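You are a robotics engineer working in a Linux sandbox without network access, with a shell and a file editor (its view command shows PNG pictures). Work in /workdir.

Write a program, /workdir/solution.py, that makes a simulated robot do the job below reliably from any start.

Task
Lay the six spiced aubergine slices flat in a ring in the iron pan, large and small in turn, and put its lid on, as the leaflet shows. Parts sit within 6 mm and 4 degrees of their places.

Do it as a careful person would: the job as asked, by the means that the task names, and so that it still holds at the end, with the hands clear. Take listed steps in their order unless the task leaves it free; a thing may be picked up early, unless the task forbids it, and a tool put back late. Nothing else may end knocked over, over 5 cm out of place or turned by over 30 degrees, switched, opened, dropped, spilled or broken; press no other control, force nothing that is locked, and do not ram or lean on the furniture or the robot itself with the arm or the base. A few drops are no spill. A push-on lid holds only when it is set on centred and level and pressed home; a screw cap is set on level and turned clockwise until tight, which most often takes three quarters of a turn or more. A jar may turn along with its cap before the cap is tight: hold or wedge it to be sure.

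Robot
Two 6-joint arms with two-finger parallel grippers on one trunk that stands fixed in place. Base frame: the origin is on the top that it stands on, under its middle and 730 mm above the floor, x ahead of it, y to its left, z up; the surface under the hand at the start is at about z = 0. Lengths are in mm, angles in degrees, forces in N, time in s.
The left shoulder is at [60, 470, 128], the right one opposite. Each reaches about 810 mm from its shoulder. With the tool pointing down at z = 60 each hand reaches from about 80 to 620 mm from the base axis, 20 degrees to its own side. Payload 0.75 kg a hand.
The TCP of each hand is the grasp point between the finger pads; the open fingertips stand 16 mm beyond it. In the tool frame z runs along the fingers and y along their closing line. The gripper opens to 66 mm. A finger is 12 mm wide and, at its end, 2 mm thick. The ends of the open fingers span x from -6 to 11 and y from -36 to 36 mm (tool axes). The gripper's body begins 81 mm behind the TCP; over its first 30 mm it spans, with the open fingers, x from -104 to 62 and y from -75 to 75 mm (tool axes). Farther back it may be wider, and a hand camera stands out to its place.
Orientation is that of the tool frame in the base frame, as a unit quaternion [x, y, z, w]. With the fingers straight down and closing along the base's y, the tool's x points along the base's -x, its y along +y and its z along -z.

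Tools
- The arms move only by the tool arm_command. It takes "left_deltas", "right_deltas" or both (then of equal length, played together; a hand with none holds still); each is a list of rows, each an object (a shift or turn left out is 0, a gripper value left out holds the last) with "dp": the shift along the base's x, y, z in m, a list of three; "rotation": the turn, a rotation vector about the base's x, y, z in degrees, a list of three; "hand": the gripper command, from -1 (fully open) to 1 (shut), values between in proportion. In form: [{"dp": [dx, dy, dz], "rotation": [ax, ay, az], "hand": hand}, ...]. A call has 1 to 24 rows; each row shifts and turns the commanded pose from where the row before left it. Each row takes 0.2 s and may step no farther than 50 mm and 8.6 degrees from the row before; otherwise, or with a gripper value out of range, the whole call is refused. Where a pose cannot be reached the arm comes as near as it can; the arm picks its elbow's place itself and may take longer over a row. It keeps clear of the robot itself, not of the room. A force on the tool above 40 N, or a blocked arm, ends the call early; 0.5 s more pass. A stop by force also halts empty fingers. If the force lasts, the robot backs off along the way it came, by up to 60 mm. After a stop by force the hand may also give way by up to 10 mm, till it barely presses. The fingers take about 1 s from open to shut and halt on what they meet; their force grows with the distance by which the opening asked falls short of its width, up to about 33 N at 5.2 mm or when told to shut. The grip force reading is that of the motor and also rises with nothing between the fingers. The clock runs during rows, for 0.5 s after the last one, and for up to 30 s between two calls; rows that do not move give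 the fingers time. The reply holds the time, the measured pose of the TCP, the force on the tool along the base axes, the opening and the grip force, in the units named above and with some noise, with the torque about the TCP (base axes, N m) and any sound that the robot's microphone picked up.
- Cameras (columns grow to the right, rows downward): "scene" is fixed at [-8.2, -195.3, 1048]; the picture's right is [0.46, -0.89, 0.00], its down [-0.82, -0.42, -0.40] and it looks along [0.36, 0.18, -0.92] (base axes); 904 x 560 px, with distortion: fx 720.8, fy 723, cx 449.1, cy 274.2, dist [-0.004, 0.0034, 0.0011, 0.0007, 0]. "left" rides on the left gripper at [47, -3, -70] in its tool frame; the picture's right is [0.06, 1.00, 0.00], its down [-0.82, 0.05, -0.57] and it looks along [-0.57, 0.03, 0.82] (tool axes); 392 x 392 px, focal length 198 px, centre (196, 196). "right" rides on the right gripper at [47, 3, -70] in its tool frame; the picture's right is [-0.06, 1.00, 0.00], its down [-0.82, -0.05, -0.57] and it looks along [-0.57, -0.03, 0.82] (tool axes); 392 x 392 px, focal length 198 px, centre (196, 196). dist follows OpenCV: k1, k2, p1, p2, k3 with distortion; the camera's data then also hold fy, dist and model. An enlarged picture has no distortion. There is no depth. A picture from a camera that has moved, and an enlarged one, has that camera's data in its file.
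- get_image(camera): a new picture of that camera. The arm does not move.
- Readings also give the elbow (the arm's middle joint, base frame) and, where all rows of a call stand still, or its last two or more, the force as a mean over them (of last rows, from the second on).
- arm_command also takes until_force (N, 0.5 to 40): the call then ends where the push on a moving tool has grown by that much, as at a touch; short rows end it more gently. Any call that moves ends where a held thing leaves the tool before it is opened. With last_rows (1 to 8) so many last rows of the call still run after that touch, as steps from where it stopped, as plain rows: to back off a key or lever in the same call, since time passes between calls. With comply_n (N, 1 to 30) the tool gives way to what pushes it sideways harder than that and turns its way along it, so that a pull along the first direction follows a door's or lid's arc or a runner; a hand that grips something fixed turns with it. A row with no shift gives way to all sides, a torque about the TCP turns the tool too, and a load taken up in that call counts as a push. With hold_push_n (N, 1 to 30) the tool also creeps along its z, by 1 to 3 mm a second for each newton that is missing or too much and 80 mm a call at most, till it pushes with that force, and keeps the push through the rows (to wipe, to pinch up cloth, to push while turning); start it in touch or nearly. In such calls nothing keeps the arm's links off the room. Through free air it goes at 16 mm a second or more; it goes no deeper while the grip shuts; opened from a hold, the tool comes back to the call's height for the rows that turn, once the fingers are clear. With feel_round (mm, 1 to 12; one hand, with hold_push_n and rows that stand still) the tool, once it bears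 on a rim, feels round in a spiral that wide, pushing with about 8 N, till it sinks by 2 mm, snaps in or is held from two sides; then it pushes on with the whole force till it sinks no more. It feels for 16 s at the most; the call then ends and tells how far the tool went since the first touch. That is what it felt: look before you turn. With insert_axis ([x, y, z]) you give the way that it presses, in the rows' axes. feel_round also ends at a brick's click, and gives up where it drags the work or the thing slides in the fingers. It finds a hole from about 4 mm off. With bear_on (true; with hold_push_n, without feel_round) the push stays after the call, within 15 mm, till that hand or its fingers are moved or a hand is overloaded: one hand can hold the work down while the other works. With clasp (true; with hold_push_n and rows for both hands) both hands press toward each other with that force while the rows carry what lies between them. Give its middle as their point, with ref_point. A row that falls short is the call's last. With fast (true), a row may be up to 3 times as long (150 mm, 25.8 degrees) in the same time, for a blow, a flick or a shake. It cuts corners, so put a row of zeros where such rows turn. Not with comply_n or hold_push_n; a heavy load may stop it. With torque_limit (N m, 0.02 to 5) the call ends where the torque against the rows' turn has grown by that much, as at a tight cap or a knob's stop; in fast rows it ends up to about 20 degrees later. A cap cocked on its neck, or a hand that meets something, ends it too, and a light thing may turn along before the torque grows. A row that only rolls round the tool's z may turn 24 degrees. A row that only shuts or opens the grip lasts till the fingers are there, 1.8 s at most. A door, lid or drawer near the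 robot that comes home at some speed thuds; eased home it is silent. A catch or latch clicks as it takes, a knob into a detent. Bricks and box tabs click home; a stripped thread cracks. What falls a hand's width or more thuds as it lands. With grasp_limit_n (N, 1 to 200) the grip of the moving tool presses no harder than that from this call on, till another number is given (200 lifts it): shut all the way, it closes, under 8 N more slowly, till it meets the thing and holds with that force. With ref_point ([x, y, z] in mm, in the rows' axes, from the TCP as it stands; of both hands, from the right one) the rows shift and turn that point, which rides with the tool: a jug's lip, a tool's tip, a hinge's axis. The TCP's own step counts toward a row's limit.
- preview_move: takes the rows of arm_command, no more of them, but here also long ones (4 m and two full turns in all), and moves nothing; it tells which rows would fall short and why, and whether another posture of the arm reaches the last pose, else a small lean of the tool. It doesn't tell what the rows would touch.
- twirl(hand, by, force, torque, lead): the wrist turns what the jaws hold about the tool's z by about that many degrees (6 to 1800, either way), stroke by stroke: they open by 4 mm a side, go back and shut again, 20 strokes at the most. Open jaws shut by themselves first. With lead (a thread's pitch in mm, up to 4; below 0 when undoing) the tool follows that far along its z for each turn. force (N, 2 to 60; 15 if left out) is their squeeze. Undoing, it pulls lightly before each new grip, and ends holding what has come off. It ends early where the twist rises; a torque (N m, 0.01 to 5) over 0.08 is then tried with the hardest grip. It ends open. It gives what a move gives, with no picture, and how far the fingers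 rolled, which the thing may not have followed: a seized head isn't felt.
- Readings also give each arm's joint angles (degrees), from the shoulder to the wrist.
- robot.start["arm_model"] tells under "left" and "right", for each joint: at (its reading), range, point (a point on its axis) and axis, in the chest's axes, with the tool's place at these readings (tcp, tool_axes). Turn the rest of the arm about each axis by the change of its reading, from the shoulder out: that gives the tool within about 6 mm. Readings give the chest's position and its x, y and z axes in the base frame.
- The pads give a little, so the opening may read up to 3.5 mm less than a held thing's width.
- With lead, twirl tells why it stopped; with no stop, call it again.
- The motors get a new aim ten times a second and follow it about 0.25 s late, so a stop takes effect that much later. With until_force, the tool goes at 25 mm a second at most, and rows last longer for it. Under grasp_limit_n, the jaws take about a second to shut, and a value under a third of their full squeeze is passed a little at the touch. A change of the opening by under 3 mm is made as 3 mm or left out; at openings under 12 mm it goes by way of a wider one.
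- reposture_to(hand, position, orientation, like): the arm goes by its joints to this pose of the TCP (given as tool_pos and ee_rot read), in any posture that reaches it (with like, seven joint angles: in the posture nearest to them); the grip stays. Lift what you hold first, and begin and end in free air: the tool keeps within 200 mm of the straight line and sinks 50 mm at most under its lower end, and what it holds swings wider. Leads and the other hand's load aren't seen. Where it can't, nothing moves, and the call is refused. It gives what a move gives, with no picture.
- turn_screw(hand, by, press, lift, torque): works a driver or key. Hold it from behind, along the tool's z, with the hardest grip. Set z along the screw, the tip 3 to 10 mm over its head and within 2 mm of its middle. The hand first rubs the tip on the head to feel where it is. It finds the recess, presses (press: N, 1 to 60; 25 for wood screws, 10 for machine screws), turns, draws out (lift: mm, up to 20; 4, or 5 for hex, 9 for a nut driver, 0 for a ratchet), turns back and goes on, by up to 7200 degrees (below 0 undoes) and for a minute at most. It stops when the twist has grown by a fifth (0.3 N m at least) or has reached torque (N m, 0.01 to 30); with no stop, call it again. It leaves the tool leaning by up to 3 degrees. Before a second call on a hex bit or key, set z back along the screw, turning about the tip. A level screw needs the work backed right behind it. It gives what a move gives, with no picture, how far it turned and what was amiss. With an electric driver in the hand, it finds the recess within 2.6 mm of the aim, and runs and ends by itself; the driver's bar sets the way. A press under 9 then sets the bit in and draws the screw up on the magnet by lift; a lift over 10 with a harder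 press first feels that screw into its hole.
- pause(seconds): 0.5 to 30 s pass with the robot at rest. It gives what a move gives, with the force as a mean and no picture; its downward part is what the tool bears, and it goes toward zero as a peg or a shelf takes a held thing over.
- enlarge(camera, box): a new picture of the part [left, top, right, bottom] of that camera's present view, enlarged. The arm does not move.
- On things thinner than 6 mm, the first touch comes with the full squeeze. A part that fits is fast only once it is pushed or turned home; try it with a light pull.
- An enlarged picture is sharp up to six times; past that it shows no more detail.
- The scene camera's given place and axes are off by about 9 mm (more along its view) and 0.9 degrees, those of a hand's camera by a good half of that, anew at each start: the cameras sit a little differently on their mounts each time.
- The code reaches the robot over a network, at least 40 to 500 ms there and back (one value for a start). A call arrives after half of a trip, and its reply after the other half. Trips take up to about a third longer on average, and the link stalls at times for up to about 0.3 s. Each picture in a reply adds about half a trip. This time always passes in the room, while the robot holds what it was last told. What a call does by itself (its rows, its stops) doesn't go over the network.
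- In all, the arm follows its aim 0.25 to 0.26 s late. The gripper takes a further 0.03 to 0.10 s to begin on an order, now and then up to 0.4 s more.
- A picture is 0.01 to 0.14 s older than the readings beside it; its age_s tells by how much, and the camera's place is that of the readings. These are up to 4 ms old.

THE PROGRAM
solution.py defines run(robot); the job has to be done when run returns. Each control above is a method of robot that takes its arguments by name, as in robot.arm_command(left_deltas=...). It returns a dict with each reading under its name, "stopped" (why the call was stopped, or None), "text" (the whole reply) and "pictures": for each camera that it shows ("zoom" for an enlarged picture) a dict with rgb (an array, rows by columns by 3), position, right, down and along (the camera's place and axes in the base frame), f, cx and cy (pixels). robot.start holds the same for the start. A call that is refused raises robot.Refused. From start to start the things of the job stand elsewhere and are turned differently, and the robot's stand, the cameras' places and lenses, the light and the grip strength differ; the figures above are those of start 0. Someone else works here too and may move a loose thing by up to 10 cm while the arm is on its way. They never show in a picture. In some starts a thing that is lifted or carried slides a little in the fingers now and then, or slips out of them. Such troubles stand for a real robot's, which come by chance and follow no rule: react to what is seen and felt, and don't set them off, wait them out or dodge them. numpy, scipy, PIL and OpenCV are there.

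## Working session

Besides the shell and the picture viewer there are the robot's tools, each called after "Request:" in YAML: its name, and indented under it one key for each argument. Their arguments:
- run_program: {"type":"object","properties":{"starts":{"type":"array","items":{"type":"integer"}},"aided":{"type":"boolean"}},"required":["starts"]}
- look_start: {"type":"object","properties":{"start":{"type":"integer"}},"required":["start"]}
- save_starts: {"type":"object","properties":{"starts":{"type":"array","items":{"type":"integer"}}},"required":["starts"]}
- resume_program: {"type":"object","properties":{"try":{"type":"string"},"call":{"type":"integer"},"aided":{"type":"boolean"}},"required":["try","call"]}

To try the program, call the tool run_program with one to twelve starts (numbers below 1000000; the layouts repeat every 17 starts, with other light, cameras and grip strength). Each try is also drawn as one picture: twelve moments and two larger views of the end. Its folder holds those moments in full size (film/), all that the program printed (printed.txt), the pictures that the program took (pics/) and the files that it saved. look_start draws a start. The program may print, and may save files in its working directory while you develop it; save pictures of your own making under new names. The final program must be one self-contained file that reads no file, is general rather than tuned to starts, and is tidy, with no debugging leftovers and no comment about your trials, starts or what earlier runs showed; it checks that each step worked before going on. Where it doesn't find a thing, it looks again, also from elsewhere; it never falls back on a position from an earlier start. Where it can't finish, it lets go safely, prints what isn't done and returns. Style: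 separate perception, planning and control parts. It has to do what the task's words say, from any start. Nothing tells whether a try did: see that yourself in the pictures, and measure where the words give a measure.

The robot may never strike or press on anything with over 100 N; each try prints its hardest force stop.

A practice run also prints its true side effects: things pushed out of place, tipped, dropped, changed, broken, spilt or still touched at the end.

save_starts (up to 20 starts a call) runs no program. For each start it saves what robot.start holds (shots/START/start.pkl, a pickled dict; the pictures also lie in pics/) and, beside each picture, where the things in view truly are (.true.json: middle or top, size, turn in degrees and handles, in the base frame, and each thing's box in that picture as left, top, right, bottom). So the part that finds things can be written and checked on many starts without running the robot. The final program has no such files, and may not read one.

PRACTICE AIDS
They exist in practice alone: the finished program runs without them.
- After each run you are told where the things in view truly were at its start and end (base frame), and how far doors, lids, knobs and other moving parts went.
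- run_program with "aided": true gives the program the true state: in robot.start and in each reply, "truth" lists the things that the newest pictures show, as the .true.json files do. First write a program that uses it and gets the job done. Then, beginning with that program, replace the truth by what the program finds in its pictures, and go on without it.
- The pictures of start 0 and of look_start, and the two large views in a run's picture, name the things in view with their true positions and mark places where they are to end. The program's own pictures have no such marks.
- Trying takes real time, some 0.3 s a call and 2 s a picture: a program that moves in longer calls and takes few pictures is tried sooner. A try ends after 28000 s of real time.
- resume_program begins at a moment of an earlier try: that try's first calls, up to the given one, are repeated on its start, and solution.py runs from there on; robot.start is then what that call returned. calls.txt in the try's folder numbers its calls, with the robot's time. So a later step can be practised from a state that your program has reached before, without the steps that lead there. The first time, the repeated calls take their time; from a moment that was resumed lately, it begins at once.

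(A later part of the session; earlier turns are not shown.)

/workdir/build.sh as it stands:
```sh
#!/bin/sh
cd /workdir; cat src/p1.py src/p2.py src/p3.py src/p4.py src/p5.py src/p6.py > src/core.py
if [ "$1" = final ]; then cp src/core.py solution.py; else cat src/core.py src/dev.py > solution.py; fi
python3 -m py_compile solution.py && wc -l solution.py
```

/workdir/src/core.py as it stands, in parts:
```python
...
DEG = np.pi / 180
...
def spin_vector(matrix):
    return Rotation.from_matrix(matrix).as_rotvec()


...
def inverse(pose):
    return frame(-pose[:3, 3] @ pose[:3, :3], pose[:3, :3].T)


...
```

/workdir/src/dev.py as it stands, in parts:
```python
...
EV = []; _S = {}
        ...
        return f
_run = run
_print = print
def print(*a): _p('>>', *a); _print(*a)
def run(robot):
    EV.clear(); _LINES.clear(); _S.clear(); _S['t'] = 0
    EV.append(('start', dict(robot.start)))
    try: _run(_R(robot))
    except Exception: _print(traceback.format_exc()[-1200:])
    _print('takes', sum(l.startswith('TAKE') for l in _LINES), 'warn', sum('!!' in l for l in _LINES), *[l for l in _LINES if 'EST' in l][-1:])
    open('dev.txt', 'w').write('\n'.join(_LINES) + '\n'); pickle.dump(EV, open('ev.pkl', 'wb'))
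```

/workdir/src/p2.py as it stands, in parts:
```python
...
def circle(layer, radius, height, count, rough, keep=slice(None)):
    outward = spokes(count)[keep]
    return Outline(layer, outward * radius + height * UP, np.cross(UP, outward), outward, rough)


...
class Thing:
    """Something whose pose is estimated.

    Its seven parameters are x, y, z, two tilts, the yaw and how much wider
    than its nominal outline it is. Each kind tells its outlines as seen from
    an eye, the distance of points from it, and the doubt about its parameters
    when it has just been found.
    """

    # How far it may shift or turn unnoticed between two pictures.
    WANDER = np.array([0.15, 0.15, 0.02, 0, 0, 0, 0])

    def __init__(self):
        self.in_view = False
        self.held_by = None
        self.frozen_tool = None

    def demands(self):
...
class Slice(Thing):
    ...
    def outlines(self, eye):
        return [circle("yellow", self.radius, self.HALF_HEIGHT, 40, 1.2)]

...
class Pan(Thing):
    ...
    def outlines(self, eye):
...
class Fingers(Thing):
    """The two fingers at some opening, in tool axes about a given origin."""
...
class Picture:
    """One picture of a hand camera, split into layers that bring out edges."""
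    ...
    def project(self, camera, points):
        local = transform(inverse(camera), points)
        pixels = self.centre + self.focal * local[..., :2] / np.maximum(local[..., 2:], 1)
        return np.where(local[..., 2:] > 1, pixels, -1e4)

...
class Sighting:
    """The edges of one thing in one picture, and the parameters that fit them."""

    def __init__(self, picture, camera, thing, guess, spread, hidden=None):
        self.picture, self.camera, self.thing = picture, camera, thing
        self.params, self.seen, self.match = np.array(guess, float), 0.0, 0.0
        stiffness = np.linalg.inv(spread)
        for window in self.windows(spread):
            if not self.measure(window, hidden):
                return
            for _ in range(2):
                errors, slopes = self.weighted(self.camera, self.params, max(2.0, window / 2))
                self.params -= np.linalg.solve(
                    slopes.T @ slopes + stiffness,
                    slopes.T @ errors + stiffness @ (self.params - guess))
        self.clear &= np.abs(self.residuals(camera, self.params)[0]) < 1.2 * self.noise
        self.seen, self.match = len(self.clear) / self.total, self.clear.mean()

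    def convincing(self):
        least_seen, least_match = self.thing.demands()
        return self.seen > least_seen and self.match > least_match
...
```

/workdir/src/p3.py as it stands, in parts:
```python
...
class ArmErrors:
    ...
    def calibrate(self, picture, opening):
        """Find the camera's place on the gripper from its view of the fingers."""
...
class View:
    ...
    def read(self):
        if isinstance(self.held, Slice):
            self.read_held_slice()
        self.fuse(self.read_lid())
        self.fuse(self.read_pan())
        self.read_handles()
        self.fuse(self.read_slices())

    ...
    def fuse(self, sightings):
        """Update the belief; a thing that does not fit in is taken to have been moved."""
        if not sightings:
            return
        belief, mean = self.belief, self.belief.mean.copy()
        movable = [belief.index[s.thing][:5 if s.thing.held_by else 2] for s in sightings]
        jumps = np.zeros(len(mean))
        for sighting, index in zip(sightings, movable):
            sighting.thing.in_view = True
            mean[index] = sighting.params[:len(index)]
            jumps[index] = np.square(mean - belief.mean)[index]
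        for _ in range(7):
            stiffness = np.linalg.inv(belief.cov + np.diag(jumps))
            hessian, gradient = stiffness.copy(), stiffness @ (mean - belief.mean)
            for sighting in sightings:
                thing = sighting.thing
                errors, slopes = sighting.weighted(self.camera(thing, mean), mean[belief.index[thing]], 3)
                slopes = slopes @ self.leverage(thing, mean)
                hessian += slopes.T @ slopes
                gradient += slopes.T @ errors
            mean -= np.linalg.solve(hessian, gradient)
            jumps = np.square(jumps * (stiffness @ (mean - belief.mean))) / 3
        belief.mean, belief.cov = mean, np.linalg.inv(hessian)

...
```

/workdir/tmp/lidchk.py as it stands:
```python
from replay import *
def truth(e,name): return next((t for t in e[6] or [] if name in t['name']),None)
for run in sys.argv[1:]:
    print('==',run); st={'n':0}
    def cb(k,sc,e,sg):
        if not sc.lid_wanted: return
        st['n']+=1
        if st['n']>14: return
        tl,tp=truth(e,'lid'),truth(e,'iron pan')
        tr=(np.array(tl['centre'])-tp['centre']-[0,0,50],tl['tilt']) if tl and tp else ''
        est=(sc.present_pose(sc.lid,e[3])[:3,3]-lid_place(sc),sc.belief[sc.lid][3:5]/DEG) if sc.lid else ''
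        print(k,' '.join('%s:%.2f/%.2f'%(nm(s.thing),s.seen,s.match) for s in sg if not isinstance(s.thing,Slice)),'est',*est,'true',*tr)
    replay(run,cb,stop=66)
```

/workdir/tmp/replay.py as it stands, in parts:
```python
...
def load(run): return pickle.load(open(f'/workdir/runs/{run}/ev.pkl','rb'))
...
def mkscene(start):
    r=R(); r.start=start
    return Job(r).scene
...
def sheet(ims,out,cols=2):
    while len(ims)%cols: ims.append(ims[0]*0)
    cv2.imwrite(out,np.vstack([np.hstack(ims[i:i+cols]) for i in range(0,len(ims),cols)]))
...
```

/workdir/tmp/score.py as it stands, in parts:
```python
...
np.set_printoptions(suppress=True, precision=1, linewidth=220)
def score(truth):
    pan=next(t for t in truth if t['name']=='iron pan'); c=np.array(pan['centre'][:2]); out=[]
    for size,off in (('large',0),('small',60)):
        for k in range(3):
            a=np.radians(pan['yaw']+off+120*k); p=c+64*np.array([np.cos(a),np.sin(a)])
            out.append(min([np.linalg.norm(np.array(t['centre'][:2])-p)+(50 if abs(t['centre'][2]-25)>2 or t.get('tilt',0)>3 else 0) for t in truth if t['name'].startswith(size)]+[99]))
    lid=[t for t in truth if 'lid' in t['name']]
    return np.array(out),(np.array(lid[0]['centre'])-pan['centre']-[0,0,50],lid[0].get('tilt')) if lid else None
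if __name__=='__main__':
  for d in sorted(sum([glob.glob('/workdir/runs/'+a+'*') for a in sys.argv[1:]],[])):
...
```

```bash
cd /workdir && cut -c1-190 runs/013_start8/dev.txt | head -75
```

```text
    move 274>7.7
  pic 0 t=5 l [306.7  90.8 203.8] d [-12.7   2.7   6.8] n=2 Pan:0.82/0.94 lar:1.00/1.00 lar:0.62/1.00
    move 36>3.4
  pic 1 t=9 l [329.3  61.8 187.7] d [-0.8 -1.6 -0.9] n=2 Pan:0.80/0.88
    move 58>3.0
  pic 2 t=14 l [287.3  30.1 143.6] d [-2.1 -2.3  0.1] n=2 Pan:0.75/0.98 lar:0.38/1.00
    move 300>3.2
  pic 3 t=18 l [297.4 320.  210.4] d [-0.7  0.8 -2.4] n=6 lar:1.00/1.00 lar:0.75/1.00 lar:1.00/1.00 sma:1.00/1.00 sma:1.00/1.00 sma:1.00/1.00
TAKE lar [313.2 221.6  24.7   0.3  -0.1  -0.    0.2] lean 9 cost 0.0
    move 124>0.8
  pic 4 t=24 l [313.6 220.2 107. ] d [-1.2 -0.4  0.1] n=6 Pan:0.39/0.86 lar:0.53/1.00 lar:1.00/1.00 sma:0.65/1.00 sma:0.50/1.00 sma:1.00/1.00
    move 32>0.4
  pic 5 t=27 l [313.8 219.9  58.8] d [-0.3 -0.   0.1] n=6 Pan:0.38/0.72 lar:0.47/1.00 lar:1.00/1.00 sma:0.47/1.00 sma:0.42/1.00
    move 14>0.3
    move 43>2.0
  width 54.2
    move 282>4.1
  pic 6 t=38 l [318.4 -58.2  96.1] d [ 0.2 -0.4 -0.3] n=6 lar:0.70/1.00 Pan:0.21/0.90 held [ 2.2  0.1 11.4] [1.5 0.1]
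    move 23>4.6 5>1.9 2>1.7
  pic 7 t=43 l [318.8 -57.   63.6] d [-0.1 -0.2 -0.4] n=6 lar:0.68/1.00 Pan:0.16/0.98 held [ 2.  -0.1 11.3] [1.3 0. ]
    move 16>2.9 3>1.3
    move 3>2.7
    move 16>5.6
    move 28>1.5
  EST [2.2, 99.0, 99.0, 61.9, 99.0, 65.5] pan [318.9   7.3 -89.4]
  pic 8 t=53 l [325.2 -51.6  98. ] d [0.6 0.1 0.1] n=6 Pan:0.29/0.93 lar:1.00/1.00
TAKE lar [401.3 221.9  24.7  -0.   -1.    0.    0.2] lean 0 cost 0.0
    move 288>2.7
  pic 9 t=60 l [403.9 220.9 111.6] d [-0.1  1.   0. ] n=6 lar:1.00/1.00 sma:1.00/1.00
    move 34>2.9 3>2.9 3>1.0
  pic 10 t=65 l [404.8 219.2  58.7] d [-0.2 -0.4 -0. ] n=6 lar:1.00/1.00 sma:0.65/1.00
    move 14>0.8
    move 43>0.8
  width 55.0
    move 185>2.9
  pic 11 t=76 l [374.5  39.3  98. ] d [ 0.  -1.2 -0.5] n=6 lar:0.72/1.00 Pan:0.23/0.98 lar:0.53/1.00 held [ 0.7 -0.3 11.1] [-0.2 -1. ]
    move 24>1.9 2>1.4
  pic 12 t=79 l [375.9  40.2  58.7] d [ 0.  -0.  -0.6] n=6 lar:0.72/1.00 Pan:0.20/0.98 held [ 0.5 -0.2 11.2] [-0.5 -1.6]
    move 13>1.6 2>1.9 2>0.7
    move 3>0.2
    move 16>0.8
    move 27>0.6
  EST [2.2, 0.1, 99.0, 61.9, 63.9, 65.4] pan [319.3   7.1 -89.6]
  pic 13 t=91 l [374.3  39.6  98.1] d [0.3 0.1 0.6] n=6 Pan:0.32/0.98 lar:1.00/1.00 lar:0.53/1.00
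TAKE lar [225.6 304.8  25.   -0.1  -0.    0.    0.2] lean 0 cost 0.6
    move 303>5.5
  pic 14 t=97 l [228.1 302.1 115.5] d [-0.1  1.1  0.4] n=6 Pan:0.43/0.78 lar:1.00/1.00 lar:1.00/1.00 sma:0.53/1.00 sma:0.42/1.00
    move 37>1.6
  pic 15 t=100 l [228.3 303.2  58.3] d [-0.4 -0.1  0. ] n=6 lar:0.47/1.00 lar:1.00/1.00 sma:0.50/1.00 sma:0.40/1.00
    move 15>0.9
    move 44>2.1
  width 55.6
    move 274>3.8
  pic 16 t=111 l [264.8  36.1  96.6] d [ 0.4 -0.9  0.5] n=6 lar:0.75/0.87 Pan:0.55/0.96 lar:0.78/0.94 held [ 1.5 -0.  11.5] [-0.1  0.1]
    move 23>2.1 2>3.3 3>2.2 2>1.7
  pic 17 t=117 l [265.2  36.2  61.3] d [-0.5 -0.3 -0.6] n=6 lar:0.75/0.90 Pan:0.46/0.98 lar:1.00/1.00 held [ 1.4 -0.  11.7] [-0.2 -0.3]
    move 14>1.6 2>0.8
    move 3>0.6
    move 16>3.8
    move 26>1.0
  EST [2.0, 0.9, 0.5, 62.1, 63.3, 63.8] pan [319.7   7.3 -89.7]
  pic 18 t=127 l [261.   38.6  97.9] d [0.8 0.2 0.4] n=6 Pan:0.56/0.96 lar:1.00/1.00 lar:1.00/1.00
TAKE sma [226.6 220.3  24.7  -0.1  -0.3   0.    0.1] lean 9 cost 0.0
    move 185>4.4
  pic 19 t=133 l [228.5 217.9 112.1] d [-0.2  0.7 -0.1] n=6 Pan:0.51/0.85 lar:1.00/1.00 lar:1.00/1.00 lar:0.50/0.95 sma:0.68/1.00 sma:1.00/1.00
    move 35>1.0
  pic 20 t=136 l [227.4 219.6  58.9] d [-0.5 -0.3  0.4] n=6 Pan:0.49/0.67 lar:0.65/1.00 lar:1.00/1.00 sma:1.00/1.00
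    move 14>1.4
    move 43>1.5
  width 43.9
    move 287>6.9
  pic 21 t=147 l [378.2 -19.5  94.6] d [ 1.1 -0.1 -0.7] n=6 sma:0.68/0.96 Pan:0.27/0.92 lar:0.62/0.96 lar:0.40/1.00 held [ 1.7  0.8 12.4] [-0.6 -0.8]
    move 22>2.4 2>5.5 6>0.8
  pic 22 t=152 l [374.9 -23.8  62.1] d [-0.3 -0.  -0.7] n=6 sma:0.68/0.89 Pan:0.18/0.96 lar:0.53/1.00 held [ 1.6  0.8 12.5] [-0.9 -1. ]
    move 14>2.7 3>2.6 3>2.0 2>1.7 2>1.4
```

```bash
cd /workdir && python3 - <<'E'
def sub(f,a,b,n=1):
    s=open(f).read(); assert s.count(a)>=1,(f,a); open(f,'w').write(s.replace(a,b) if n==0 else s.replace(a,b,n))
p2,p3,p4,p5,p6=[f'src/p{i}.py' for i in range(2,7)]
sub(p2,'''    """The edges of one thing in one picture, and the parameters that fit them."""
''','''    """The edges of one thing in one picture, and the parameters that fit them."""

    # Less of an outline than this can confirm a place, but not show that the thing has moved.
    GLIMPSE = 0.3
''')
sub(p2,'''        self.seen, self.match = len(self.clear) / self.total, self.clear.mean()
''','''        self.seen, self.match = len(self.clear) / self.total, self.clear.mean()
        if self.seen < self.GLIMPSE and (self.params - guess) @ stiffness @ (self.params - guess) > 9:
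            self.match = 0.0
''')
sub(p3,'''        movable = [belief.index[s.thing][:5 if s.thing.held_by else 2] for s in sightings]
        jumps = np.zeros(len(mean))
        for sighting, index in zip(sightings, movable):
            sighting.thing.in_view = True
            mean[index] = sighting.params[:len(index)]
            jumps[index] = np.square(mean - belief.mean)[index]
''','''        jumps = np.zeros(len(mean))
        for sighting in sightings:
            sighting.thing.in_view = True
            if sighting.seen >= Sighting.GLIMPSE:
                index = belief.index[sighting.thing][:5 if sighting.thing.held_by else 2]
                mean[index] = sighting.params[:len(index)]
                jumps[index] = np.square(mean - belief.mean)[index]
''')
s=open('src/dev.py').read()
s=s.replace("""    _print('takes',""","""    try: _print('TRUE', *_score(_S['truth']))
    except Exception: pass
    _print('takes',""")
sc=open('tmp/score.py').read(); sc=sc[sc.index('def score'):sc.index("if __name__")].replace('def score','def _score')
s=s.replace("_run = run\n",sc+"_run = run\n")
open('src/dev.py','w').write(s)
E
./build.sh; cd tmp; python3 lidchk.py 012_start2 | tail -8
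```

```text
1627 solution.py
56 Pan:0.23/0.70 est [ 0.8  2.  -1.1] [0. 0.] true [4. 0. 0.] 0
57 Lid:0.83/0.78 Pan:0.72/0.67 est [ 3.2  0.7 -0.7] [0.1 0. ] true [4. 0. 0.] 0
58  est [ 3.2  0.7 -0.7] [0.1 0. ] true [4. 0. 0.] 0
59 Pan:0.20/0.80 est [ 3.4  0.7 -0.6] [0.1 0. ] true [4. 0. 0.] 0
60 Pan:0.14/0.83 est [ 3.4  0.7 -0.6] [0.1 0. ] true [4. 0. 0.] 0
61 Lid:1.00/0.75 Pan:0.45/0.92 est [ 3.4  0.8 -0. ] [-0.1 -0.1] true [4. 0. 0.] 0
62  est [ 3.4  0.8 -0. ] [-0.1 -0.1] true [4. 0. 0.] 0
63 Lid:0.75/0.77 Pan:0.55/0.86 est [ 3.4 -0.2  0.2] [0. 0.] true [4. 0. 0.] 0
```

Request:
run_program:
  starts: [11,12,13,14,15,16,101,102]
  aided: true

```text
start 11: the program ran to its end; ended at 514 s after 264 calls; force stops 0; side effects: none; picture: runs/014_start11/film.png
truly, at the start (base frame, mm): iron pan middle [358.0, -7.0, 37.0], turned -94.0 degrees; large spiced slice middle [249.0, 319.0, 25.0], turned -90.0 degrees; small spiced slice middle [249.0, 235.0, 25.0], turned -20.0 degrees; large spiced slice middle [337.0, 235.0, 25.0], turned 50.0 degrees; small spiced slice middle [425.0, 319.0, 25.0], turned 120.0 degrees; large spiced slice middle [425.0, 235.0, 25.0], turned -170.0 degrees; small spiced slice middle [337.0, 319.0, 25.0], turned -100.0 degrees; domed pan lid middle [293.0, -347.0, 43.0], turned 75.0 degrees; slice tray middle [337.0, 277.0, 18.0], turned -90.0 degrees; red towel middle [271.0, 478.0, 25.0], its own corners [[364.0, 406.0, 1.0], [257.0, 498.0, 1.0], [221.0, 412.0, 1.0], [352.0, 522.0, 1.0]], 21% lying open; white styling board middle [336.0, 2.0, 6.0], turned -90.0 degrees
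truly, at the end (base frame, mm): iron pan middle [358.0, -7.0, 37.0], turned -94.0 degrees; large spiced slice middle [305.0, 30.0, 25.0], turned -112.0 degrees; small spiced slice middle [301.0, -36.0, 25.0], turned -29.0 degrees; large spiced slice middle [354.0, -71.0, 25.0], turned 26.0 degrees; small spiced slice middle [361.0, 57.0, 25.0], turned 104.0 degrees; large spiced slice middle [415.0, 22.0, 25.0], turned -146.0 degrees; small spiced slice middle [411.0, -42.0, 25.0], turned -171.0 degrees; domed pan lid middle [358.0, -7.0, 87.0], turned 88.0 degrees; red towel middle [271.0, 478.0, 25.0], its own corners [[364.0, 406.0, 1.0], [257.0, 498.0, 1.0], [221.0, 412.0, 1.0], [352.0, 522.0, 1.0]], 21% lying open; slice tray middle [337.0, 277.0, 18.0], turned -90.0 degrees
Trouble: it is not where it was
Trouble: it is not where it was
Trouble: it is not where it was
Trouble: it is not where it was
Trouble: it is not where it was
Trouble: it is not where it was
Trouble: it is not where it was
Trouble: it is not where it was
Trouble: it is not where it was
Not done: the lid
TRUE [0.5 1.1 1.2 0.8 1.5 1.1] (array([0., 0., 0.]), 0)
takes 16 warn 0   EST [1.1, 2.7, 2.4, 1.7, 2.5, 0.4] pan [360.4  -8.1 -94.2] lid [-0.3  0.2  8.4] [ 4.5 -2.7]

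start 12: the program ran to its end; ended at 285 s after 164 calls; force stops 0; side effects: none; picture: runs/014_start12/film.png
truly, at the start (base frame, mm): iron pan middle [340.0, 24.0, 37.0], turned -89.0 degrees; large spiced slice middle [243.0, 319.0, 25.0], turned -89.0 degrees; small spiced slice middle [244.0, 235.0, 25.0], turned -19.0 degrees; large spiced slice middle [332.0, 237.0, 25.0], turned 51.0 degrees; small spiced slice middle [419.0, 322.0, 25.0], turned 121.0 degrees; large spiced slice middle [420.0, 238.0, 25.0], turned -169.0 degrees; small spiced slice middle [331.0, 320.0, 25.0], turned -99.0 degrees; domed pan lid middle [255.0, -271.0, 43.0], turned 95.0 degrees; red towel middle [271.0, 478.0, 25.0], its own corners [[364.0, 406.0, 1.0], [257.0, 498.0, 1.0], [221.0, 412.0, 1.0], [352.0, 522.0, 1.0]], 21% lying open; slice tray middle [332.0, 279.0, 18.0], turned -89.0 degrees
truly, at the end (base frame, mm): iron pan middle [340.0, 24.0, 37.0], turned -89.0 degrees; large spiced slice middle [392.0, 58.0, 25.0], turned -167.0 degrees; small spiced slice middle [397.0, -7.0, 25.0], turned -73.0 degrees; large spiced slice middle [344.0, -39.0, 25.0], turned 22.0 degrees; small spiced slice middle [337.0, 88.0, 25.0], turned 104.0 degrees; large spiced slice middle [283.0, 55.0, 25.0], turned -168.0 degrees; small spiced slice middle [286.0, -9.0, 25.0], turned -126.0 degrees; domed pan lid middle [338.0, 23.0, 87.0], turned 91.0 degrees; red towel middle [271.0, 478.0, 25.0], its own corners [[364.0, 406.0, 1.0], [257.0, 498.0, 1.0], [221.0, 412.0, 1.0], [352.0, 522.0, 1.0]], 21% lying open; slice tray middle [332.0, 279.0, 18.0], turned -89.0 degrees
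Done.
TRUE [3.  3.  1.  1.  1.9 0.9] (array([-2., -1.,  0.]), 0)
takes 7 warn 0   EST [2.6, 2.9, 1.0, 1.5, 1.9, 0.7] pan [343.6  20.4 -89.6] lid [-2.2 -1.2 -0.7] [-0.4 -0.4]

start 13: the program ran to its end; ended at 470 s after 276 calls; force stops 0; side effects: none; picture: runs/014_start13/film.png
truly, at the start (base frame, mm): iron pan middle [345.0, -7.0, 37.0], turned 177.0 degrees; large spiced slice middle [246.0, 307.0, 25.0], turned -91.0 degrees; small spiced slice middle [245.0, 223.0, 25.0], turned -21.0 degrees; large spiced slice middle [333.0, 222.0, 25.0], turned 49.0 degrees; small spiced slice middle [422.0, 304.0, 25.0], turned 119.0 degrees; large spiced slice middle [420.0, 220.0, 25.0], turned -171.0 degrees; small spiced slice middle [334.0, 306.0, 25.0], turned -101.0 degrees; domed pan lid middle [365.0, -326.0, 43.0], turned 85.0 degrees; slice tray middle [333.0, 264.0, 18.0], turned -91.0 degrees; red towel middle [271.0, 478.0, 25.0], its own corners [[364.0, 406.0, 1.0], [257.0, 498.0, 1.0], [221.0, 412.0, 1.0], [352.0, 522.0, 1.0]], 21% lying open; white styling board middle [328.0, -11.0, 6.0], turned -91.0 degrees
truly, at the end (base frame, mm): iron pan middle [345.0, -7.0, 37.0], turned 177.0 degrees; large spiced slice middle [378.0, 48.0, 25.0], turned -133.0 degrees; small spiced slice middle [310.0, -59.0, 25.0], turned -23.0 degrees; large spiced slice middle [374.0, -63.0, 25.0], turned 36.0 degrees; small spiced slice middle [317.0, 50.0, 25.0], turned 144.0 degrees; large spiced slice middle [281.0, -2.0, 25.0], turned 168.0 degrees; small spiced slice middle [408.0, -10.0, 25.0], turned -145.0 degrees; domed pan lid middle [345.0, -7.0, 87.0], turned 114.0 degrees; red towel middle [271.0, 478.0, 25.0],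 its own corners [[364.0, 406.0, 1.0], [257.0, 498.0, 1.0], [221.0, 412.0, 1.0], [352.0, 522.0, 1.0]], 21% lying open; slice tray middle [333.0, 264.0, 18.0], turned -91.0 degrees; white styling board middle [328.0, -11.0, 6.0], turned -91.0 degrees
Trouble: the pan is not where it was
Trouble: the fingers missed it
Trouble: stopped in row 7 (right hand): the held thing left the tool; the commanded pose is now the measured one
Trouble: it is not where it was
Trouble: it is not where it was
Trouble: it is not where it was
Trouble: it is not where it was
Trouble: it is not where it was
Trouble: it is not where it was
Trouble: it is not where it was
Not done: the lid
TRUE [1.7 1.  2.3 1.7 1.  1.1] (array([0., 0., 0.]), 0)
takes 16 warn 1   EST [1.8, 0.8, 2.7, 1.6, 1.0, 0.1] pan [ 350.3    2.1 -181.6] lid [-0.2  0.3  9.1] [ 4.7 -0.2]

start 14: the program ran to its end; ended at 314 s after 179 calls; force stops 0; side effects: none; picture: runs/014_start14/film.png
truly, at the start (base frame, mm): iron pan middle [356.0, 0.0, 37.0], turned -90.0 degrees; large spiced slice middle [263.0, 297.0, 25.0], turned -90.0 degrees; small spiced slice middle [263.0, 213.0, 25.0], turned -20.0 degrees; large spiced slice middle [351.0, 213.0, 25.0], turned 50.0 degrees; small spiced slice middle [439.0, 297.0, 25.0], turned 120.0 degrees; large spiced slice middle [439.0, 213.0, 25.0], turned -170.0 degrees; small spiced slice middle [351.0, 297.0, 25.0], turned -100.0 degrees; domed pan lid middle [325.0, -369.0, 43.0], turned 65.0 degrees; slice tray middle [351.0, 255.0, 18.0], turned -90.0 degrees; red towel middle [271.0, 478.0, 25.0], its own corners [[364.0, 406.0, 1.0], [257.0, 498.0, 1.0], [221.0, 412.0, 1.0], [352.0, 522.0, 1.0]], 21% lying open; white styling board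 middle [351.0, -20.0, 6.0], turned -90.0 degrees
truly, at the end (base frame, mm): iron pan middle [356.0, 0.0, 37.0], turned -90.0 degrees; large spiced slice middle [410.0, 32.0, 25.0], turned -42.0 degrees; small spiced slice middle [301.0, -32.0, 25.0], turned -23.0 degrees; large spiced slice middle [357.0, -63.0, 25.0], turned 34.0 degrees; small spiced slice middle [355.0, 64.0, 25.0], turned -174.0 degrees; large spiced slice middle [300.0, 33.0, 25.0], turned 143.0 degrees; small spiced slice middle [412.0, -33.0, 25.0], turned -165.0 degrees; domed pan lid middle [354.0, 0.0, 87.0], turned 106.0 degrees; slice tray middle [351.0, 255.0, 18.0], turned -90.0 degrees; white styling board middle [351.0, -20.0, 6.0], turned -90.0 degrees
Done.
TRUE [1.4 1.4 1.2 1.2 1.  0.4] (array([-2.,  0.,  0.]), 0)
takes 7 warn 0   EST [0.8, 0.1, 1.0, 1.2, 2.2, 0.9] pan [354.9   8.3 -89.2] lid [-2.2  0.6  2.4] [ 0.3 -1.3]

start 15: the program ran to its end; ended at 338 s after 180 calls; force stops 0; side effects: none; picture: runs/014_start15/film.png
truly, at the start (base frame, mm): iron pan middle [356.0, 0.0, 37.0], turned -90.0 degrees; large spiced slice middle [263.0, 297.0, 25.0], turned -90.0 degrees; small spiced slice middle [263.0, 213.0, 25.0], turned -20.0 degrees; large spiced slice middle [351.0, 213.0, 25.0], turned 50.0 degrees; small spiced slice middle [439.0, 297.0, 25.0], turned 120.0 degrees; large spiced slice middle [439.0, 213.0, 25.0], turned -170.0 degrees; small spiced slice middle [351.0, 297.0, 25.0], turned -100.0 degrees; domed pan lid middle [327.0, -319.0, 43.0], turned -153.0 degrees; red towel middle [271.0, 478.0, 25.0], its own corners [[364.0, 406.0, 1.0], [257.0, 498.0, 1.0], [221.0, 412.0, 1.0], [352.0, 522.0, 1.0]], 21% lying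 open; slice tray middle [351.0, 255.0, 18.0], turned -90.0 degrees
truly, at the end (base frame, mm): iron pan middle [356.0, 0.0, 37.0], turned -90.0 degrees; large spiced slice middle [411.0, 33.0, 25.0], turned -41.0 degrees; small spiced slice middle [413.0, -31.0, 25.0], turned -63.0 degrees; large spiced slice middle [356.0, -64.0, 25.0], turned 30.0 degrees; small spiced slice middle [355.0, 64.0, 25.0], turned 111.0 degrees; large spiced slice middle [301.0, 32.0, 25.0], turned -153.0 degrees; small spiced slice middle [299.0, -34.0, 25.0], turned -130.0 degrees; domed pan lid middle [356.0, -1.0, 87.0], turned -125.0 degrees; red towel middle [271.0, 478.0, 25.0], its own corners [[364.0, 406.0, 1.0], [257.0, 498.0, 1.0], [221.0, 412.0, 1.0], [352.0, 522.0, 1.0]], 21% lying open; slice tray middle [351.0, 255.0, 18.0], turned -90.0 degrees; white styling board middle [351.0, -20.0, 6.0], turned -90.0 degrees
Done.
TRUE [0.  1.1 0.4 1.9 1.  2.5] (array([ 0., -1.,  0.]), 0)
takes 7 warn 0   EST [1.1, 1.3, 0.4, 1.6, 2.1, 2.8] pan [354.7   0.8 -89.5] lid [-0.2 -0.1  1.8] [ 0.1 -0.9]

start 16: the program ran to its end; ended at 374 s after 215 calls; force stops 0; side effects: none; picture: runs/014_start16/film.png
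truly, at the start (base frame, mm): iron pan middle [356.0, 0.0, 37.0], turned -90.0 degrees; large spiced slice middle [263.0, 297.0, 25.0], turned -90.0 degrees; small spiced slice middle [263.0, 213.0, 25.0], turned -20.0 degrees; large spiced slice middle [351.0, 213.0, 25.0], turned 50.0 degrees; small spiced slice middle [439.0, 297.0, 25.0], turned 120.0 degrees; large spiced slice middle [439.0, 213.0, 25.0], turned -170.0 degrees; small spiced slice middle [351.0, 297.0, 25.0], turned -100.0 degrees; domed pan lid middle [324.0, -349.0, 43.0], turned -38.0 degrees; slice tray middle [351.0, 255.0, 18.0], turned -90.0 degrees; red towel middle [271.0, 478.0, 25.0], its own corners [[364.0, 406.0, 1.0], [257.0, 498.0, 1.0], [221.0, 412.0, 1.0], [352.0, 522.0, 1.0]], 21% lying open
truly, at the end (base frame, mm): iron pan middle [356.0, 0.0, 37.0], turned -90.0 degrees; large spiced slice middle [410.0, 32.0, 25.0], turned -62.0 degrees; small spiced slice middle [412.0, -31.0, 25.0], turned -64.0 degrees; large spiced slice middle [358.0, -63.0, 25.0], turned 30.0 degrees; small spiced slice middle [355.0, 63.0, 25.0], turned -159.0 degrees; large spiced slice middle [300.0, 34.0, 25.0], turned -152.0 degrees; small spiced slice middle [300.0, -33.0, 25.0], turned 176.0 degrees; domed pan lid middle [353.0, -2.0, 87.0], turned -8.0 degrees; red towel middle [271.0, 478.0, 25.0], its own corners [[364.0, 406.0, 1.0], [257.0, 498.0, 1.0], [221.0, 412.0, 1.0], [352.0, 522.0, 1.0]], 21% lying open; slice tray middle [351.0, 255.0, 18.0], turned -90.0 degrees; white styling board middle [351.0, -20.0, 6.0], turned -90.0 degrees
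Done.
TRUE [2.2 1.4 2.1 1.2 1.4 1.2] (array([-3., -2.,  0.]), 0)
takes 8 warn 0   EST [1.6, 1.4, 3.0, 1.6, 0.9, 1.1] pan [359.5 -13.3 -91.5] lid [-2.8 -1.2  0.3] [-0. -0.]

start 101: the program ran to its end; ended at 394 s after 223 calls; force stops 0; side effects: none; picture: runs/014_start101/film.png
truly, at the start (base frame, mm): iron pan middle [356.0, 0.0, 37.0], turned -90.0 degrees; large spiced slice middle [263.0, 297.0, 25.0], turned -90.0 degrees; small spiced slice middle [263.0, 213.0, 25.0], turned -20.0 degrees; large spiced slice middle [351.0, 213.0, 25.0], turned 50.0 degrees; small spiced slice middle [439.0, 297.0, 25.0], turned 120.0 degrees; large spiced slice middle [439.0, 213.0, 25.0], turned -170.0 degrees; small spiced slice middle [351.0, 297.0, 25.0], turned -100.0 degrees; domed pan lid middle [324.0, -349.0, 43.0], turned -38.0 degrees; red towel middle [271.0, 478.0, 25.0], its own corners [[364.0, 406.0, 1.0], [257.0, 498.0, 1.0], [221.0, 412.0, 1.0], [352.0, 522.0, 1.0]], 21% lying open; slice tray middle [351.0, 255.0, 18.0], turned -90.0 degrees
truly, at the end (base frame, mm): iron pan middle [356.0, 0.0, 37.0], turned -90.0 degrees; large spiced slice middle [410.0, 32.0, 25.0], turned -61.0 degrees; small spiced slice middle [414.0, -32.0, 25.0], turned -53.0 degrees; large spiced slice middle [355.0, -65.0, 25.0], turned 27.0 degrees; small spiced slice middle [355.0, 62.0, 25.0], turned -174.0 degrees; large spiced slice middle [301.0, 30.0, 25.0], turned -136.0 degrees; small spiced slice middle [301.0, -30.0, 25.0], turned -133.0 degrees; domed pan lid middle [355.0, 0.0, 87.0], turned -9.0 degrees; red towel middle [271.0, 478.0, 25.0], its own corners [[364.0, 406.0, 1.0], [257.0, 498.0, 1.0], [221.0, 412.0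, 1.0], [352.0, 522.0, 1.0]], 21% lying open; slice tray middle [351.0, 255.0, 18.0], turned -90.0 degrees; white styling board middle [351.0, -20.0, 6.0], turned -90.0 degrees
Done.
TRUE [1.4 1.4 2.  2.6 2.2 2. ] (array([-1.,  0.,  0.]), 0)
takes 8 warn 0   EST [2.3, 2.2, 1.4, 2.7, 1.9, 2.4] pan [362.1 -11.6 -91.3] lid [-1.3  0.1  1.6] [ 0.4 -0.9]

start 102: the program ran to its end; ended at 300 s after 167 calls; force stops 0; side effects: none; picture: runs/014_start102/film.png
truly, at the start (base frame, mm): iron pan middle [343.0, 22.0, 37.0], turned -88.0 degrees; large spiced slice middle [242.0, 316.0, 25.0], turned -88.0 degrees; small spiced slice middle [244.0, 233.0, 25.0], turned -18.0 degrees; large spiced slice middle [332.0, 235.0, 25.0], turned 52.0 degrees; small spiced slice middle [418.0, 322.0, 25.0], turned 122.0 degrees; large spiced slice middle [420.0, 237.0, 25.0], turned -168.0 degrees; small spiced slice middle [330.0, 319.0, 25.0], turned -98.0 degrees; domed pan lid middle [349.0, -279.0, 43.0], turned -162.0 degrees; red towel middle [271.0, 478.0, 25.0], its own corners [[364.0, 406.0, 1.0], [257.0, 498.0, 1.0], [221.0, 412.0, 1.0], [352.0, 522.0, 1.0]], 21% lying open; slice tray middle [331.0, 277.0, 18.0], turned -88.0 degrees
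truly, at the end (base frame, mm): iron pan middle [343.0, 22.0, 37.0], turned -88.0 degrees; large spiced slice middle [286.0, 53.0, 25.0], turned -105.0 degrees; small spiced slice middle [288.0, -10.0, 25.0], turned -22.0 degrees; large spiced slice middle [396.0, 57.0, 25.0], turned 100.0 degrees; small spiced slice middle [341.0, 85.0, 25.0], turned 130.0 degrees; large spiced slice middle [343.0, -40.0, 25.0], turned 163.0 degrees; small spiced slice middle [401.0, -10.0, 25.0], turned -169.0 degrees; domed pan lid middle [341.0, 20.0, 87.0], turned -135.0 degrees; red towel middle [271.0, 478.0, 25.0], its own corners [[364.0, 406.0, 1.0], [257.0, 498.0, 1.0], [221.0, 412.0, 1.0], [352.0, 522.0, 1.0]], 21% lying open; slice tray middle [331.0, 277.0, 18.0], turned -88.0 degrees
Done.
TRUE [3.  1.7 1.1 2.5 1.  2. ] (array([-2., -2.,  0.]), 0)
takes 7 warn 0   EST [2.3, 2.0, 2.1, 2.8, 1.8, 1.9] pan [347.9  22.1 -88.3] lid [-2.1 -2.2  2.4] [ 0.4 -1.5]
```

```bash
cd /workdir && python3 tmp/score.py 014; f=runs/014_start11/dev.txt; n=$(grep -n "TAKE Lid" $f | head -1 | cut -d: -f1); sed -n "$((n+8)),$((n+30))p" $f | sed -E 's/ (lar|sma):[0-9./]+//g' | cut -c1-170; echo; f=runs/014_start13/dev.txt; n=$(grep -n "pan is not where" $f | head -1 | cut -d: -f1); sed -n "$((n-6)),$((n+6))p" $f | cut -c1-170;  n=$(grep -n "TAKE Lid" $f | head -1 | cut -d: -f1); echo ...; sed -n "$((n-3)),$((n+52))p" $f | sed -E 's/ (lar|sma):[0-9./]+//g'| grep -v "^    move" | cut -c1-170
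```

```text
014_start101 [1.4 1.4 2.  2.6 2.2 2. ] (array([-1.,  0.,  0.]), 0) []
014_start102 [3.  1.7 1.1 2.5 1.  2. ] (array([-2., -2.,  0.]), 0) []
014_start11 [0.5 1.1 1.2 0.8 1.5 1.1] (array([0., 0., 0.]), 0) []
014_start12 [3.  3.  1.  1.  1.9 0.9] (array([-2., -1.,  0.]), 0) []
014_start13 [1.7 1.  2.3 1.7 1.  1.1] (array([0., 0., 0.]), 0) []
014_start14 [1.4 1.4 1.2 1.2 1.  0.4] (array([-2.,  0.,  0.]), 0) []
014_start15 [0.  1.1 0.4 1.9 1.  2.5] (array([ 0., -1.,  0.]), 0) []
014_start16 [2.2 1.4 2.1 1.2 1.4 1.2] (array([-3., -2.,  0.]), 0) []
    move 3>1.9
    move 353>8.1
  pic 43 t=317 r [362.2  -2.9 131.4] d [-2.4  2.5  0.5] n=6 Pan:0.23/1.00 held [ 9.9 -0.7 51.8] [-0.5  0.4]
    move 2>6.2 6>5.5 6>2.6 3>0.5
  pic 44 t=323 r [362.2  -4.4 133.7] d [-0.  -0.2  0. ] n=6 Pan:0.23/0.92 held [ 9.9 -0.7 51.8] [-0.5  0.4]
    move 5>2.0 2>0.5
    move 8>2.5
    move 0>0.1 16>3.8
  EST [1.0, 1.6, 1.6, 1.3, 1.5, 0.5] pan [361.7  -5.8 -93.8] lid [0.6 0.6 0. ] [0. 0.]
    move 82>1.7
  pic 45 t=339 r [318.4 -37.3 227.6] d [ 1.5 -0.3  0.6] n=6 Lid:0.82/0.74 Pan:0.66/0.89
    move 47>1.2
  pic 46 t=344 r [358.3 -62.6 229.8] d [ 0.3 -0.5 -0.5] n=6 Lid:0.82/0.64 Pan:0.66/0.74
TAKE Lid [361.9  -5.6  66.    1.5  -1.7   0.    0. ] lean 9 cost 0.0
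    move 63>2.6
  pic 47 t=350 r [360.4  -4.9 184.2] d [-1.4  0.9 -0.1] n=6 Pan:0.37/0.93
  width 59.0
  EST [0.9, 2.0, 1.9, 1.3, 1.9, 0.6] pan [361.2  -7.1 -94. ] lid [0.7 1.5 5.1] [ 1.5 -1.7]
>> Trouble: it is not where it was
    move 77>1.1
  pic 48 t=354 r [324.  -71.  218.7] d [ 1.1 -0.1 -0. ] n=6 Lid:0.77/0.78 Pan:0.63/0.84
    move 36>0.7
  pic 49 t=358 r [315.2 -37.4 236.2] d [-0.7  0.6  1.4] n=6 Lid:0.82/0.74 Pan:0.75/0.93

    move 16>1.5
    move 44>2.1
  width 42.8
    move 283>6.0
  pic 26 t=167 l [309.1 -44.7  94.6] d [-0.8 -1.4 -0. ] n=6 sma:0.68/0.96 lar:0.57/1.00 lar:0.33/1.00 sma:1.00/1.00 held [ 1.2  0.9 12.1] [-0.3 -0.4]
  EST [7.5, 9.5, 8.4, 56.5, 10.0, 66.6] pan [ 344.7   11.1 -181.3]
>> Trouble: the pan is not where it was
    move 6>0.3
    move 137>3.1
  pic 27 t=171 l [316.5  70.6 213. ] d [0.2 0.9 0.7] n=6 sma:0.65/1.00 Pan:0.62/0.92 lar:0.72/0.97 lar:0.38/0.93 held [ 1.1  0.7 12.1] [-0.7 -0.2]
    move 139>1.9
  pic 28 t=174 l [314.4 -51.   99.5] d [ 0.2 -0.2 -0.8] n=6 sma:0.68/0.96 Pan:0.21/0.84 lar:0.50/1.00 lar:0.38/0.93 sma:1.00/1.00 held [ 1.   0.7 12.4] [-0.9 -0.4]
    move 24>1.5
...
  pic 41 t=254 r [ 321.1 -303.2  215.8] d [-2.3 -3.7 -1.1] n=9 Lid:0.86/0.89 Pan:0.31/0.82
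  pic 42 t=257 r [ 323.1 -318.7  171. ] d [ 1.4 -1.7 -1.6] n=9 Lid:0.83/0.96
TAKE Lid [ 378.7 -315.1   19.4   -0.6    1.1   -0.    -0.1] lean 9 cost 0.0
  pic 43 t=262 r [ 383.6 -311.7  141.1] d [3.1 2.5 2.8] n=9 Lid:0.63/0.90
  pic 44 t=264 r [ 379.9 -314.3  105.5] d [ 0.9 -0.1 -0. ] n=9 Lid:0.61/0.84
  width 0.0
  EST [2.1, 0.7, 2.1, 1.8, 0.6, 0.7] pan [ 348.     2.  -182.4] lid [  27.8 -318.   -41.4] [-0.6  1.5]
>> Trouble: the fingers missed it
  pic 45 t=279 r [308.3 -61.9 203.1] d [-1.1 -0.7  2. ] n=9 Pan:0.71/0.95
  pic 46 t=283 r [ 323.5 -298.3  214.2] d [-1.7  0.2 -0.8] n=9 Lid:0.86/0.90 Pan:0.29/0.80
  pic 47 t=286 r [ 324.6 -315.1  189.2] d [ 3.4  2.1 13.2] n=9 Lid:0.87/0.96
TAKE Lid [ 392.7 -313.1   16.9   -0.4    0.2   -0.     0. ] lean 9 cost 0.0
  pic 48 t=292 r [ 392.  -310.4  139.2] d [-2.2  1.2  0.8] n=9 Lid:0.64/0.91
  pic 49 t=294 r [ 390.3 -312.7   97.1] d [-0.5 -0.4 -0.7] n=9 Lid:0.54/0.81
  !! 176 stopped in row 7 (right hand): the held thing left the tool; the commanded pose is now the measured one
  width 0.0
  EST [2.1, 0.6, 2.1, 1.9, 0.6, 0.4] pan [ 348.8    2.5 -182.1] lid [  40.3 -315.3  -47.9] [-0.1 -0. ]
>> Trouble: stopped in row 7 (right hand): the held thing left the tool; the commanded pose is now the measured one
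  pic 50 t=306 r [301.1 -63.7 236.1] d [-3.9 -4.4  8.4] n=9 Pan:0.73/0.93
  pic 51 t=310 r [ 323.2 -291.9  232.9] d [ 4.1  2.2 -5.2] n=9 Lid:0.88/0.90 Pan:0.33/0.81
  pic 52 t=314 r [ 318.  -314.8  186. ] d [ 0.3 -0.3 -2.8] n=9 Lid:0.87/0.96
TAKE Lid [ 383.3 -318.4   13.2    0.     0.2   -0.    -0.1] lean 9 cost 0.0
  pic 53 t=318 r [ 383.  -319.2  134.2] d [-0.7  0.7  0.8] n=9 Lid:0.64/0.88
  pic 54 t=321 r [ 384.6 -318.5   96.5] d [ 0.3 -0.3 -0.3] n=9 Lid:0.54/0.80
  width 39.2
  pic 55 t=332 r [349.   -0.  145.9] d [-0.6 -3.7 13.5] n=9 held [ 8.  -0.  50.9] [-0.   0.1]
  pic 56 t=334 r [349.1   4.8 132.8] d [0.  0.  0.1] n=9 Pan:0.17/0.82 held [ 8.  -0.  50.9] [-0.   0.1]
  EST [1.4, 1.1, 2.3, 1.6, 1.1, 0.5] pan [ 349.4    2.6 -181.9] lid [0.4 1.3 0. ] [0. 0.]
  pic 57 t=349 r [293.4 -23.3 233.8] d [-0.6  0.9  0.3] n=9 Pan:0.65/0.90
  pic 58 t=353 r [339.  -55.1 229.1] d [ 0.4  3.3 -7.2] n=9 Lid:0.81/0.62
```

```bash
cd /workdir && f=runs/014_start13/dev.txt; grep -n "pic 3[5-9]\|pic 4[0-4]" $f | cut -c1-200; grep -o "^  pic [0-9]* .* n=[0-9]*" $f | awk '{print $2":"$NF}' | tr '\n' ' ' | cut -c1-500; cd tmp; python3 replay.py a.png 014_start13:38,44,47,55 > /dev/null; python3 - <<'E'
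import sys; sys.path.insert(0,'/workdir/tmp')
from replay import *
import glob
for d in sorted(glob.glob('/workdir/runs/01[34]*')):
    run=d.split('/')[-1]; EV=load(run); sc=mkscene(EV[0][1])
    print(run,*['%s %.2f %s %s'%(s[0],e.mount_match,(inverse(e.read_mount)@e.mount)[:3,3],spin_vector((inverse(e.read_mount)@e.mount)[:3,:3])/DEG) for s,e in sc.errors.items()])
E
```

```text
123:  pic 35 t=216 l [323.9  58.2  95.3] d [ 0.2 -0.1  0.2] n=6 Pan:0.32/0.84 lar:0.85/1.00 lar:0.53/1.00 lar:1.00/0.97 sma:0.72/1.00 sma:1.00/1.00
126:  pic 36 t=226 l [356.1  42.2 154.9] d [0.7 0.1 0.8] n=6 Pan:0.63/0.92 lar:0.72/1.00 lar:1.00/1.00 lar:1.00/1.00 sma:0.88/1.00 sma:0.95/0.97 sma:1.00/1.00
128:  pic 37 t=230 l [317.6  28.  150.7] d [-0.6  0.  -0. ] n=6 Pan:0.65/0.95 lar:1.00/1.00 lar:0.82/0.97 lar:0.82/1.00 sma:1.00/1.00 sma:0.70/1.00 sma:1.00/1.00
131:  pic 38 t=240 r [318.9 -32.3 166.6] d [  9.9  28.8 -23.9] n=9 Pan:0.63/0.88 lar:0.93/0.97 lar:1.00/1.00 sma:0.80/0.97 sma:1.00/1.00 sma:0.33/1.00 lar:1.00/1.00 sma:0.80/0.97 sma:0.80/1.00
133:  pic 39 t=244 r [286.7 -30.3 182.1] d [-2.8 -5.5  0.3] n=9 Pan:0.64/0.99 lar:1.00/1.00 lar:0.82/1.00 sma:1.00/1.00 lar:0.93/1.00 sma:1.00/1.00 sma:0.57/0.96
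135:  pic 40 t=249 r [351.2 -33.6 137.8] d [-2.8 10.5  0.3] n=9 Pan:0.57/0.87 lar:0.65/1.00 lar:1.00/1.00 lar:0.42/1.00 sma:0.42/1.00 sma:1.00/1.00 sma:0.42/1.00 lar:0.90/1.00 sma:0.60/1.00 sma:1.00/1
137:  pic 41 t=254 r [ 321.1 -303.2  215.8] d [-2.3 -3.7 -1.1] n=9 Lid:0.86/0.89 Pan:0.31/0.82
139:  pic 42 t=257 r [ 323.1 -318.7  171. ] d [ 1.4 -1.7 -1.6] n=9 Lid:0.83/0.96
142:  pic 43 t=262 r [ 383.6 -311.7  141.1] d [3.1 2.5 2.8] n=9 Lid:0.63/0.90
144:  pic 44 t=264 r [ 379.9 -314.3  105.5] d [ 0.9 -0.1 -0. ] n=9 Lid:0.61/0.84
0:n=2 1:n=2 2:n=2 3:n=6 4:n=6 5:n=6 6:n=6 7:n=6 8:n=6 9:n=6 10:n=6 11:n=6 12:n=6 13:n=6 14:n=6 15:n=6 16:n=6 17:n=6 18:n=6 19:n=6 20:n=6 21:n=6 22:n=6 23:n=6 24:n=6 25:n=6 26:n=6 27:n=6 28:n=6 29:n=6 30:n=6 31:n=6 32:n=6 33:n=6 34:n=6 35:n=6 36:n=6 37:n=6 38:n=9 39:n=9 40:n=9 41:n=9 42:n=9 43:n=9 44:n=9 45:n=9 46:n=9 47:n=9 48:n=9 49:n=9 50:n=9 51:n=9 52:n=9 53:n=9 54:n=9 55:n=9 56:n=9 57:n=9 58:n=9 59:n=9 60:n=9 61:n=9 62:n=9 63:n=9 64:n=9 65:n=9 66:n=9 67:n=9 68:n=9 69:n=9 70:n=9 71:n=9 72:n=9
013_start10 l 0.78 [6.8 1.3 3.8] [-0.2 -2.1  1.5] r 0.95 [-1.   1.9  3.9] [-0.1 -0.3 -0. ]
013_start3 l 0.96 [-1.2  3.6 -4.6] [0.3 0.3 0.1] r 1.00 [  5.4  -0.8 -11.6] [ 0.  -0.3 -0.5]
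013_start5 l 1.00 [ 7.   0.9 -7.3] [ 0.3 -0.1  0.3] r 1.00 [ 4.  -2.  -9.9] [ 0.2 -0.1 -0.3]
013_start7 l 0.98 [2.8 5.1 6.8] [0.2 0.1 0.1] r 0.99 [ 5.9 -5.  -5.1] [-0.   0.2 -0.4]
013_start8 l 1.00 [ -2.9   0.9 -11.7] [ 0.2  0.5 -0.1] r 1.00 [-1.2 -1.9 -9. ] [-0.3 -0.4  0.3]
013_start9 l 0.94 [3.2 6.9 5.8] [-0.2  0.5 -0.1] r 0.76 [ 4.2 -0.1 -3.6] [ 0.1 -0.5 -0.3]
014_start101 l 0.98 [-1.4  2.4 -2.6] [-0.4  0.2 -0.3] r 1.00 [ 1.8 -1.6  4.1] [-0.1 -0.1 -0.2]
014_start102 l 1.00 [  0.1   3.5 -17. ] [-0.4 -0.4 -0.4] r 1.00 [-1.4  2.5  5.1] [-0.2 -0.2  0. ]
014_start11 l 0.88 [ 4.6 -3.7 -4. ] [ 0.5  0.3 -0.4] r 1.00 [-0.5  3.3  0.5] [-0.5 -0.2  0.2]
014_start12 l 0.98 [-2.9 -4.  -3.3] [-0.2  0.1  0.3] r 1.00 [ 5.1  2.8 -1.6] [-0.5 -0.4  0.5]
014_start13 l 0.99 [-4.4 -0.1 -6.9] [-0.4  0.3  0.4] r 0.70 [ -1.2  11.9 -11.6] [ 1.  -0.7  1.9]
014_start14 l 1.00 [ 2.8  1.6 -0.3] [ 0.   0.1 -0.1] r 1.00 [1.9 3.5 9. ] [-0.3 -0.3  0.1]
014_start15 l 0.97 [-2.7  0.6 -2.2] [-0.  -0.1 -0.5] r 0.98 [-3.5  5.3  7.8] [-0.3 -0.4 -0.4]
014_start16 l 1.00 [ 1.2 -1.1 -2.4] [0.  0.4 0.1] r 1.00 [-0.1  1.4  4.1] [0.1 0.1 0.1]
```

```bash
cd /workdir/tmp && cat > mnt.py <<'E'
from replay import *
ims=[]
for run,side,k in (('014_start13','right',None),('014_start13','right',38),('013_start10','left',None),('013_start9','right',None),('014_start11','left',None),('014_start13','right',41)):
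    EV=load(run); sc=mkscene(EV[0][1]); er=sc.errors[side]
    shot=EV[0][1]['pictures'][side]; op=66
    if k is not None:
        e=[e for e in EV if e[0]=='observe'][k]; shot=e[2]; op=e[4]; er.mount_match=0; er.calibrate(Picture(shot),op)
    pic=Picture(shot); Z=1.35; im=cv2.resize(np.array(shot['rgb'])[:,:,::-1].copy(),None,fx=Z,fy=Z,interpolation=cv2.INTER_CUBIC); im=(255*(im/255.)**0.6).astype(np.uint8)
    for m,col in ((er.read_mount,(0,0,255)),(er.mount,(0,255,0))):
        for l in Fingers(op,0).outlines(m[:3,3]):
            for p in pic.project(m,l.points): cv2.circle(im,tuple((p*Z).round().astype(int)),1,col,-1)
    cv2.putText(im,f'{run} {side} {k} {er.mount_match:.2f}',(4,14),0,0.5,(0,0,255),1); ims.append(im[200:])
    print(run,side,k,op,er.mount_match,(inverse(er.read_mount)@er.mount)[:3,3])
sheet(ims,'a.png',3)
E
python3 mnt.py
```

```text
014_start13 right None 66 0.6981132075471698 [ -1.2  11.9 -11.6]
014_start13 right 38 66.1 0.29245283018867924 [  0.6  11.9 -14.8]
013_start10 left None 66 0.780952380952381 [6.8 1.3 3.8]
013_start9 right None 66 0.7641509433962265 [ 4.2 -0.1 -3.6]
014_start11 left None 66 0.8773584905660378 [ 4.6 -3.7 -4. ]
014_start13 right 41 66.1 0.5471698113207547 [  2.5  17.  -26.2]
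```

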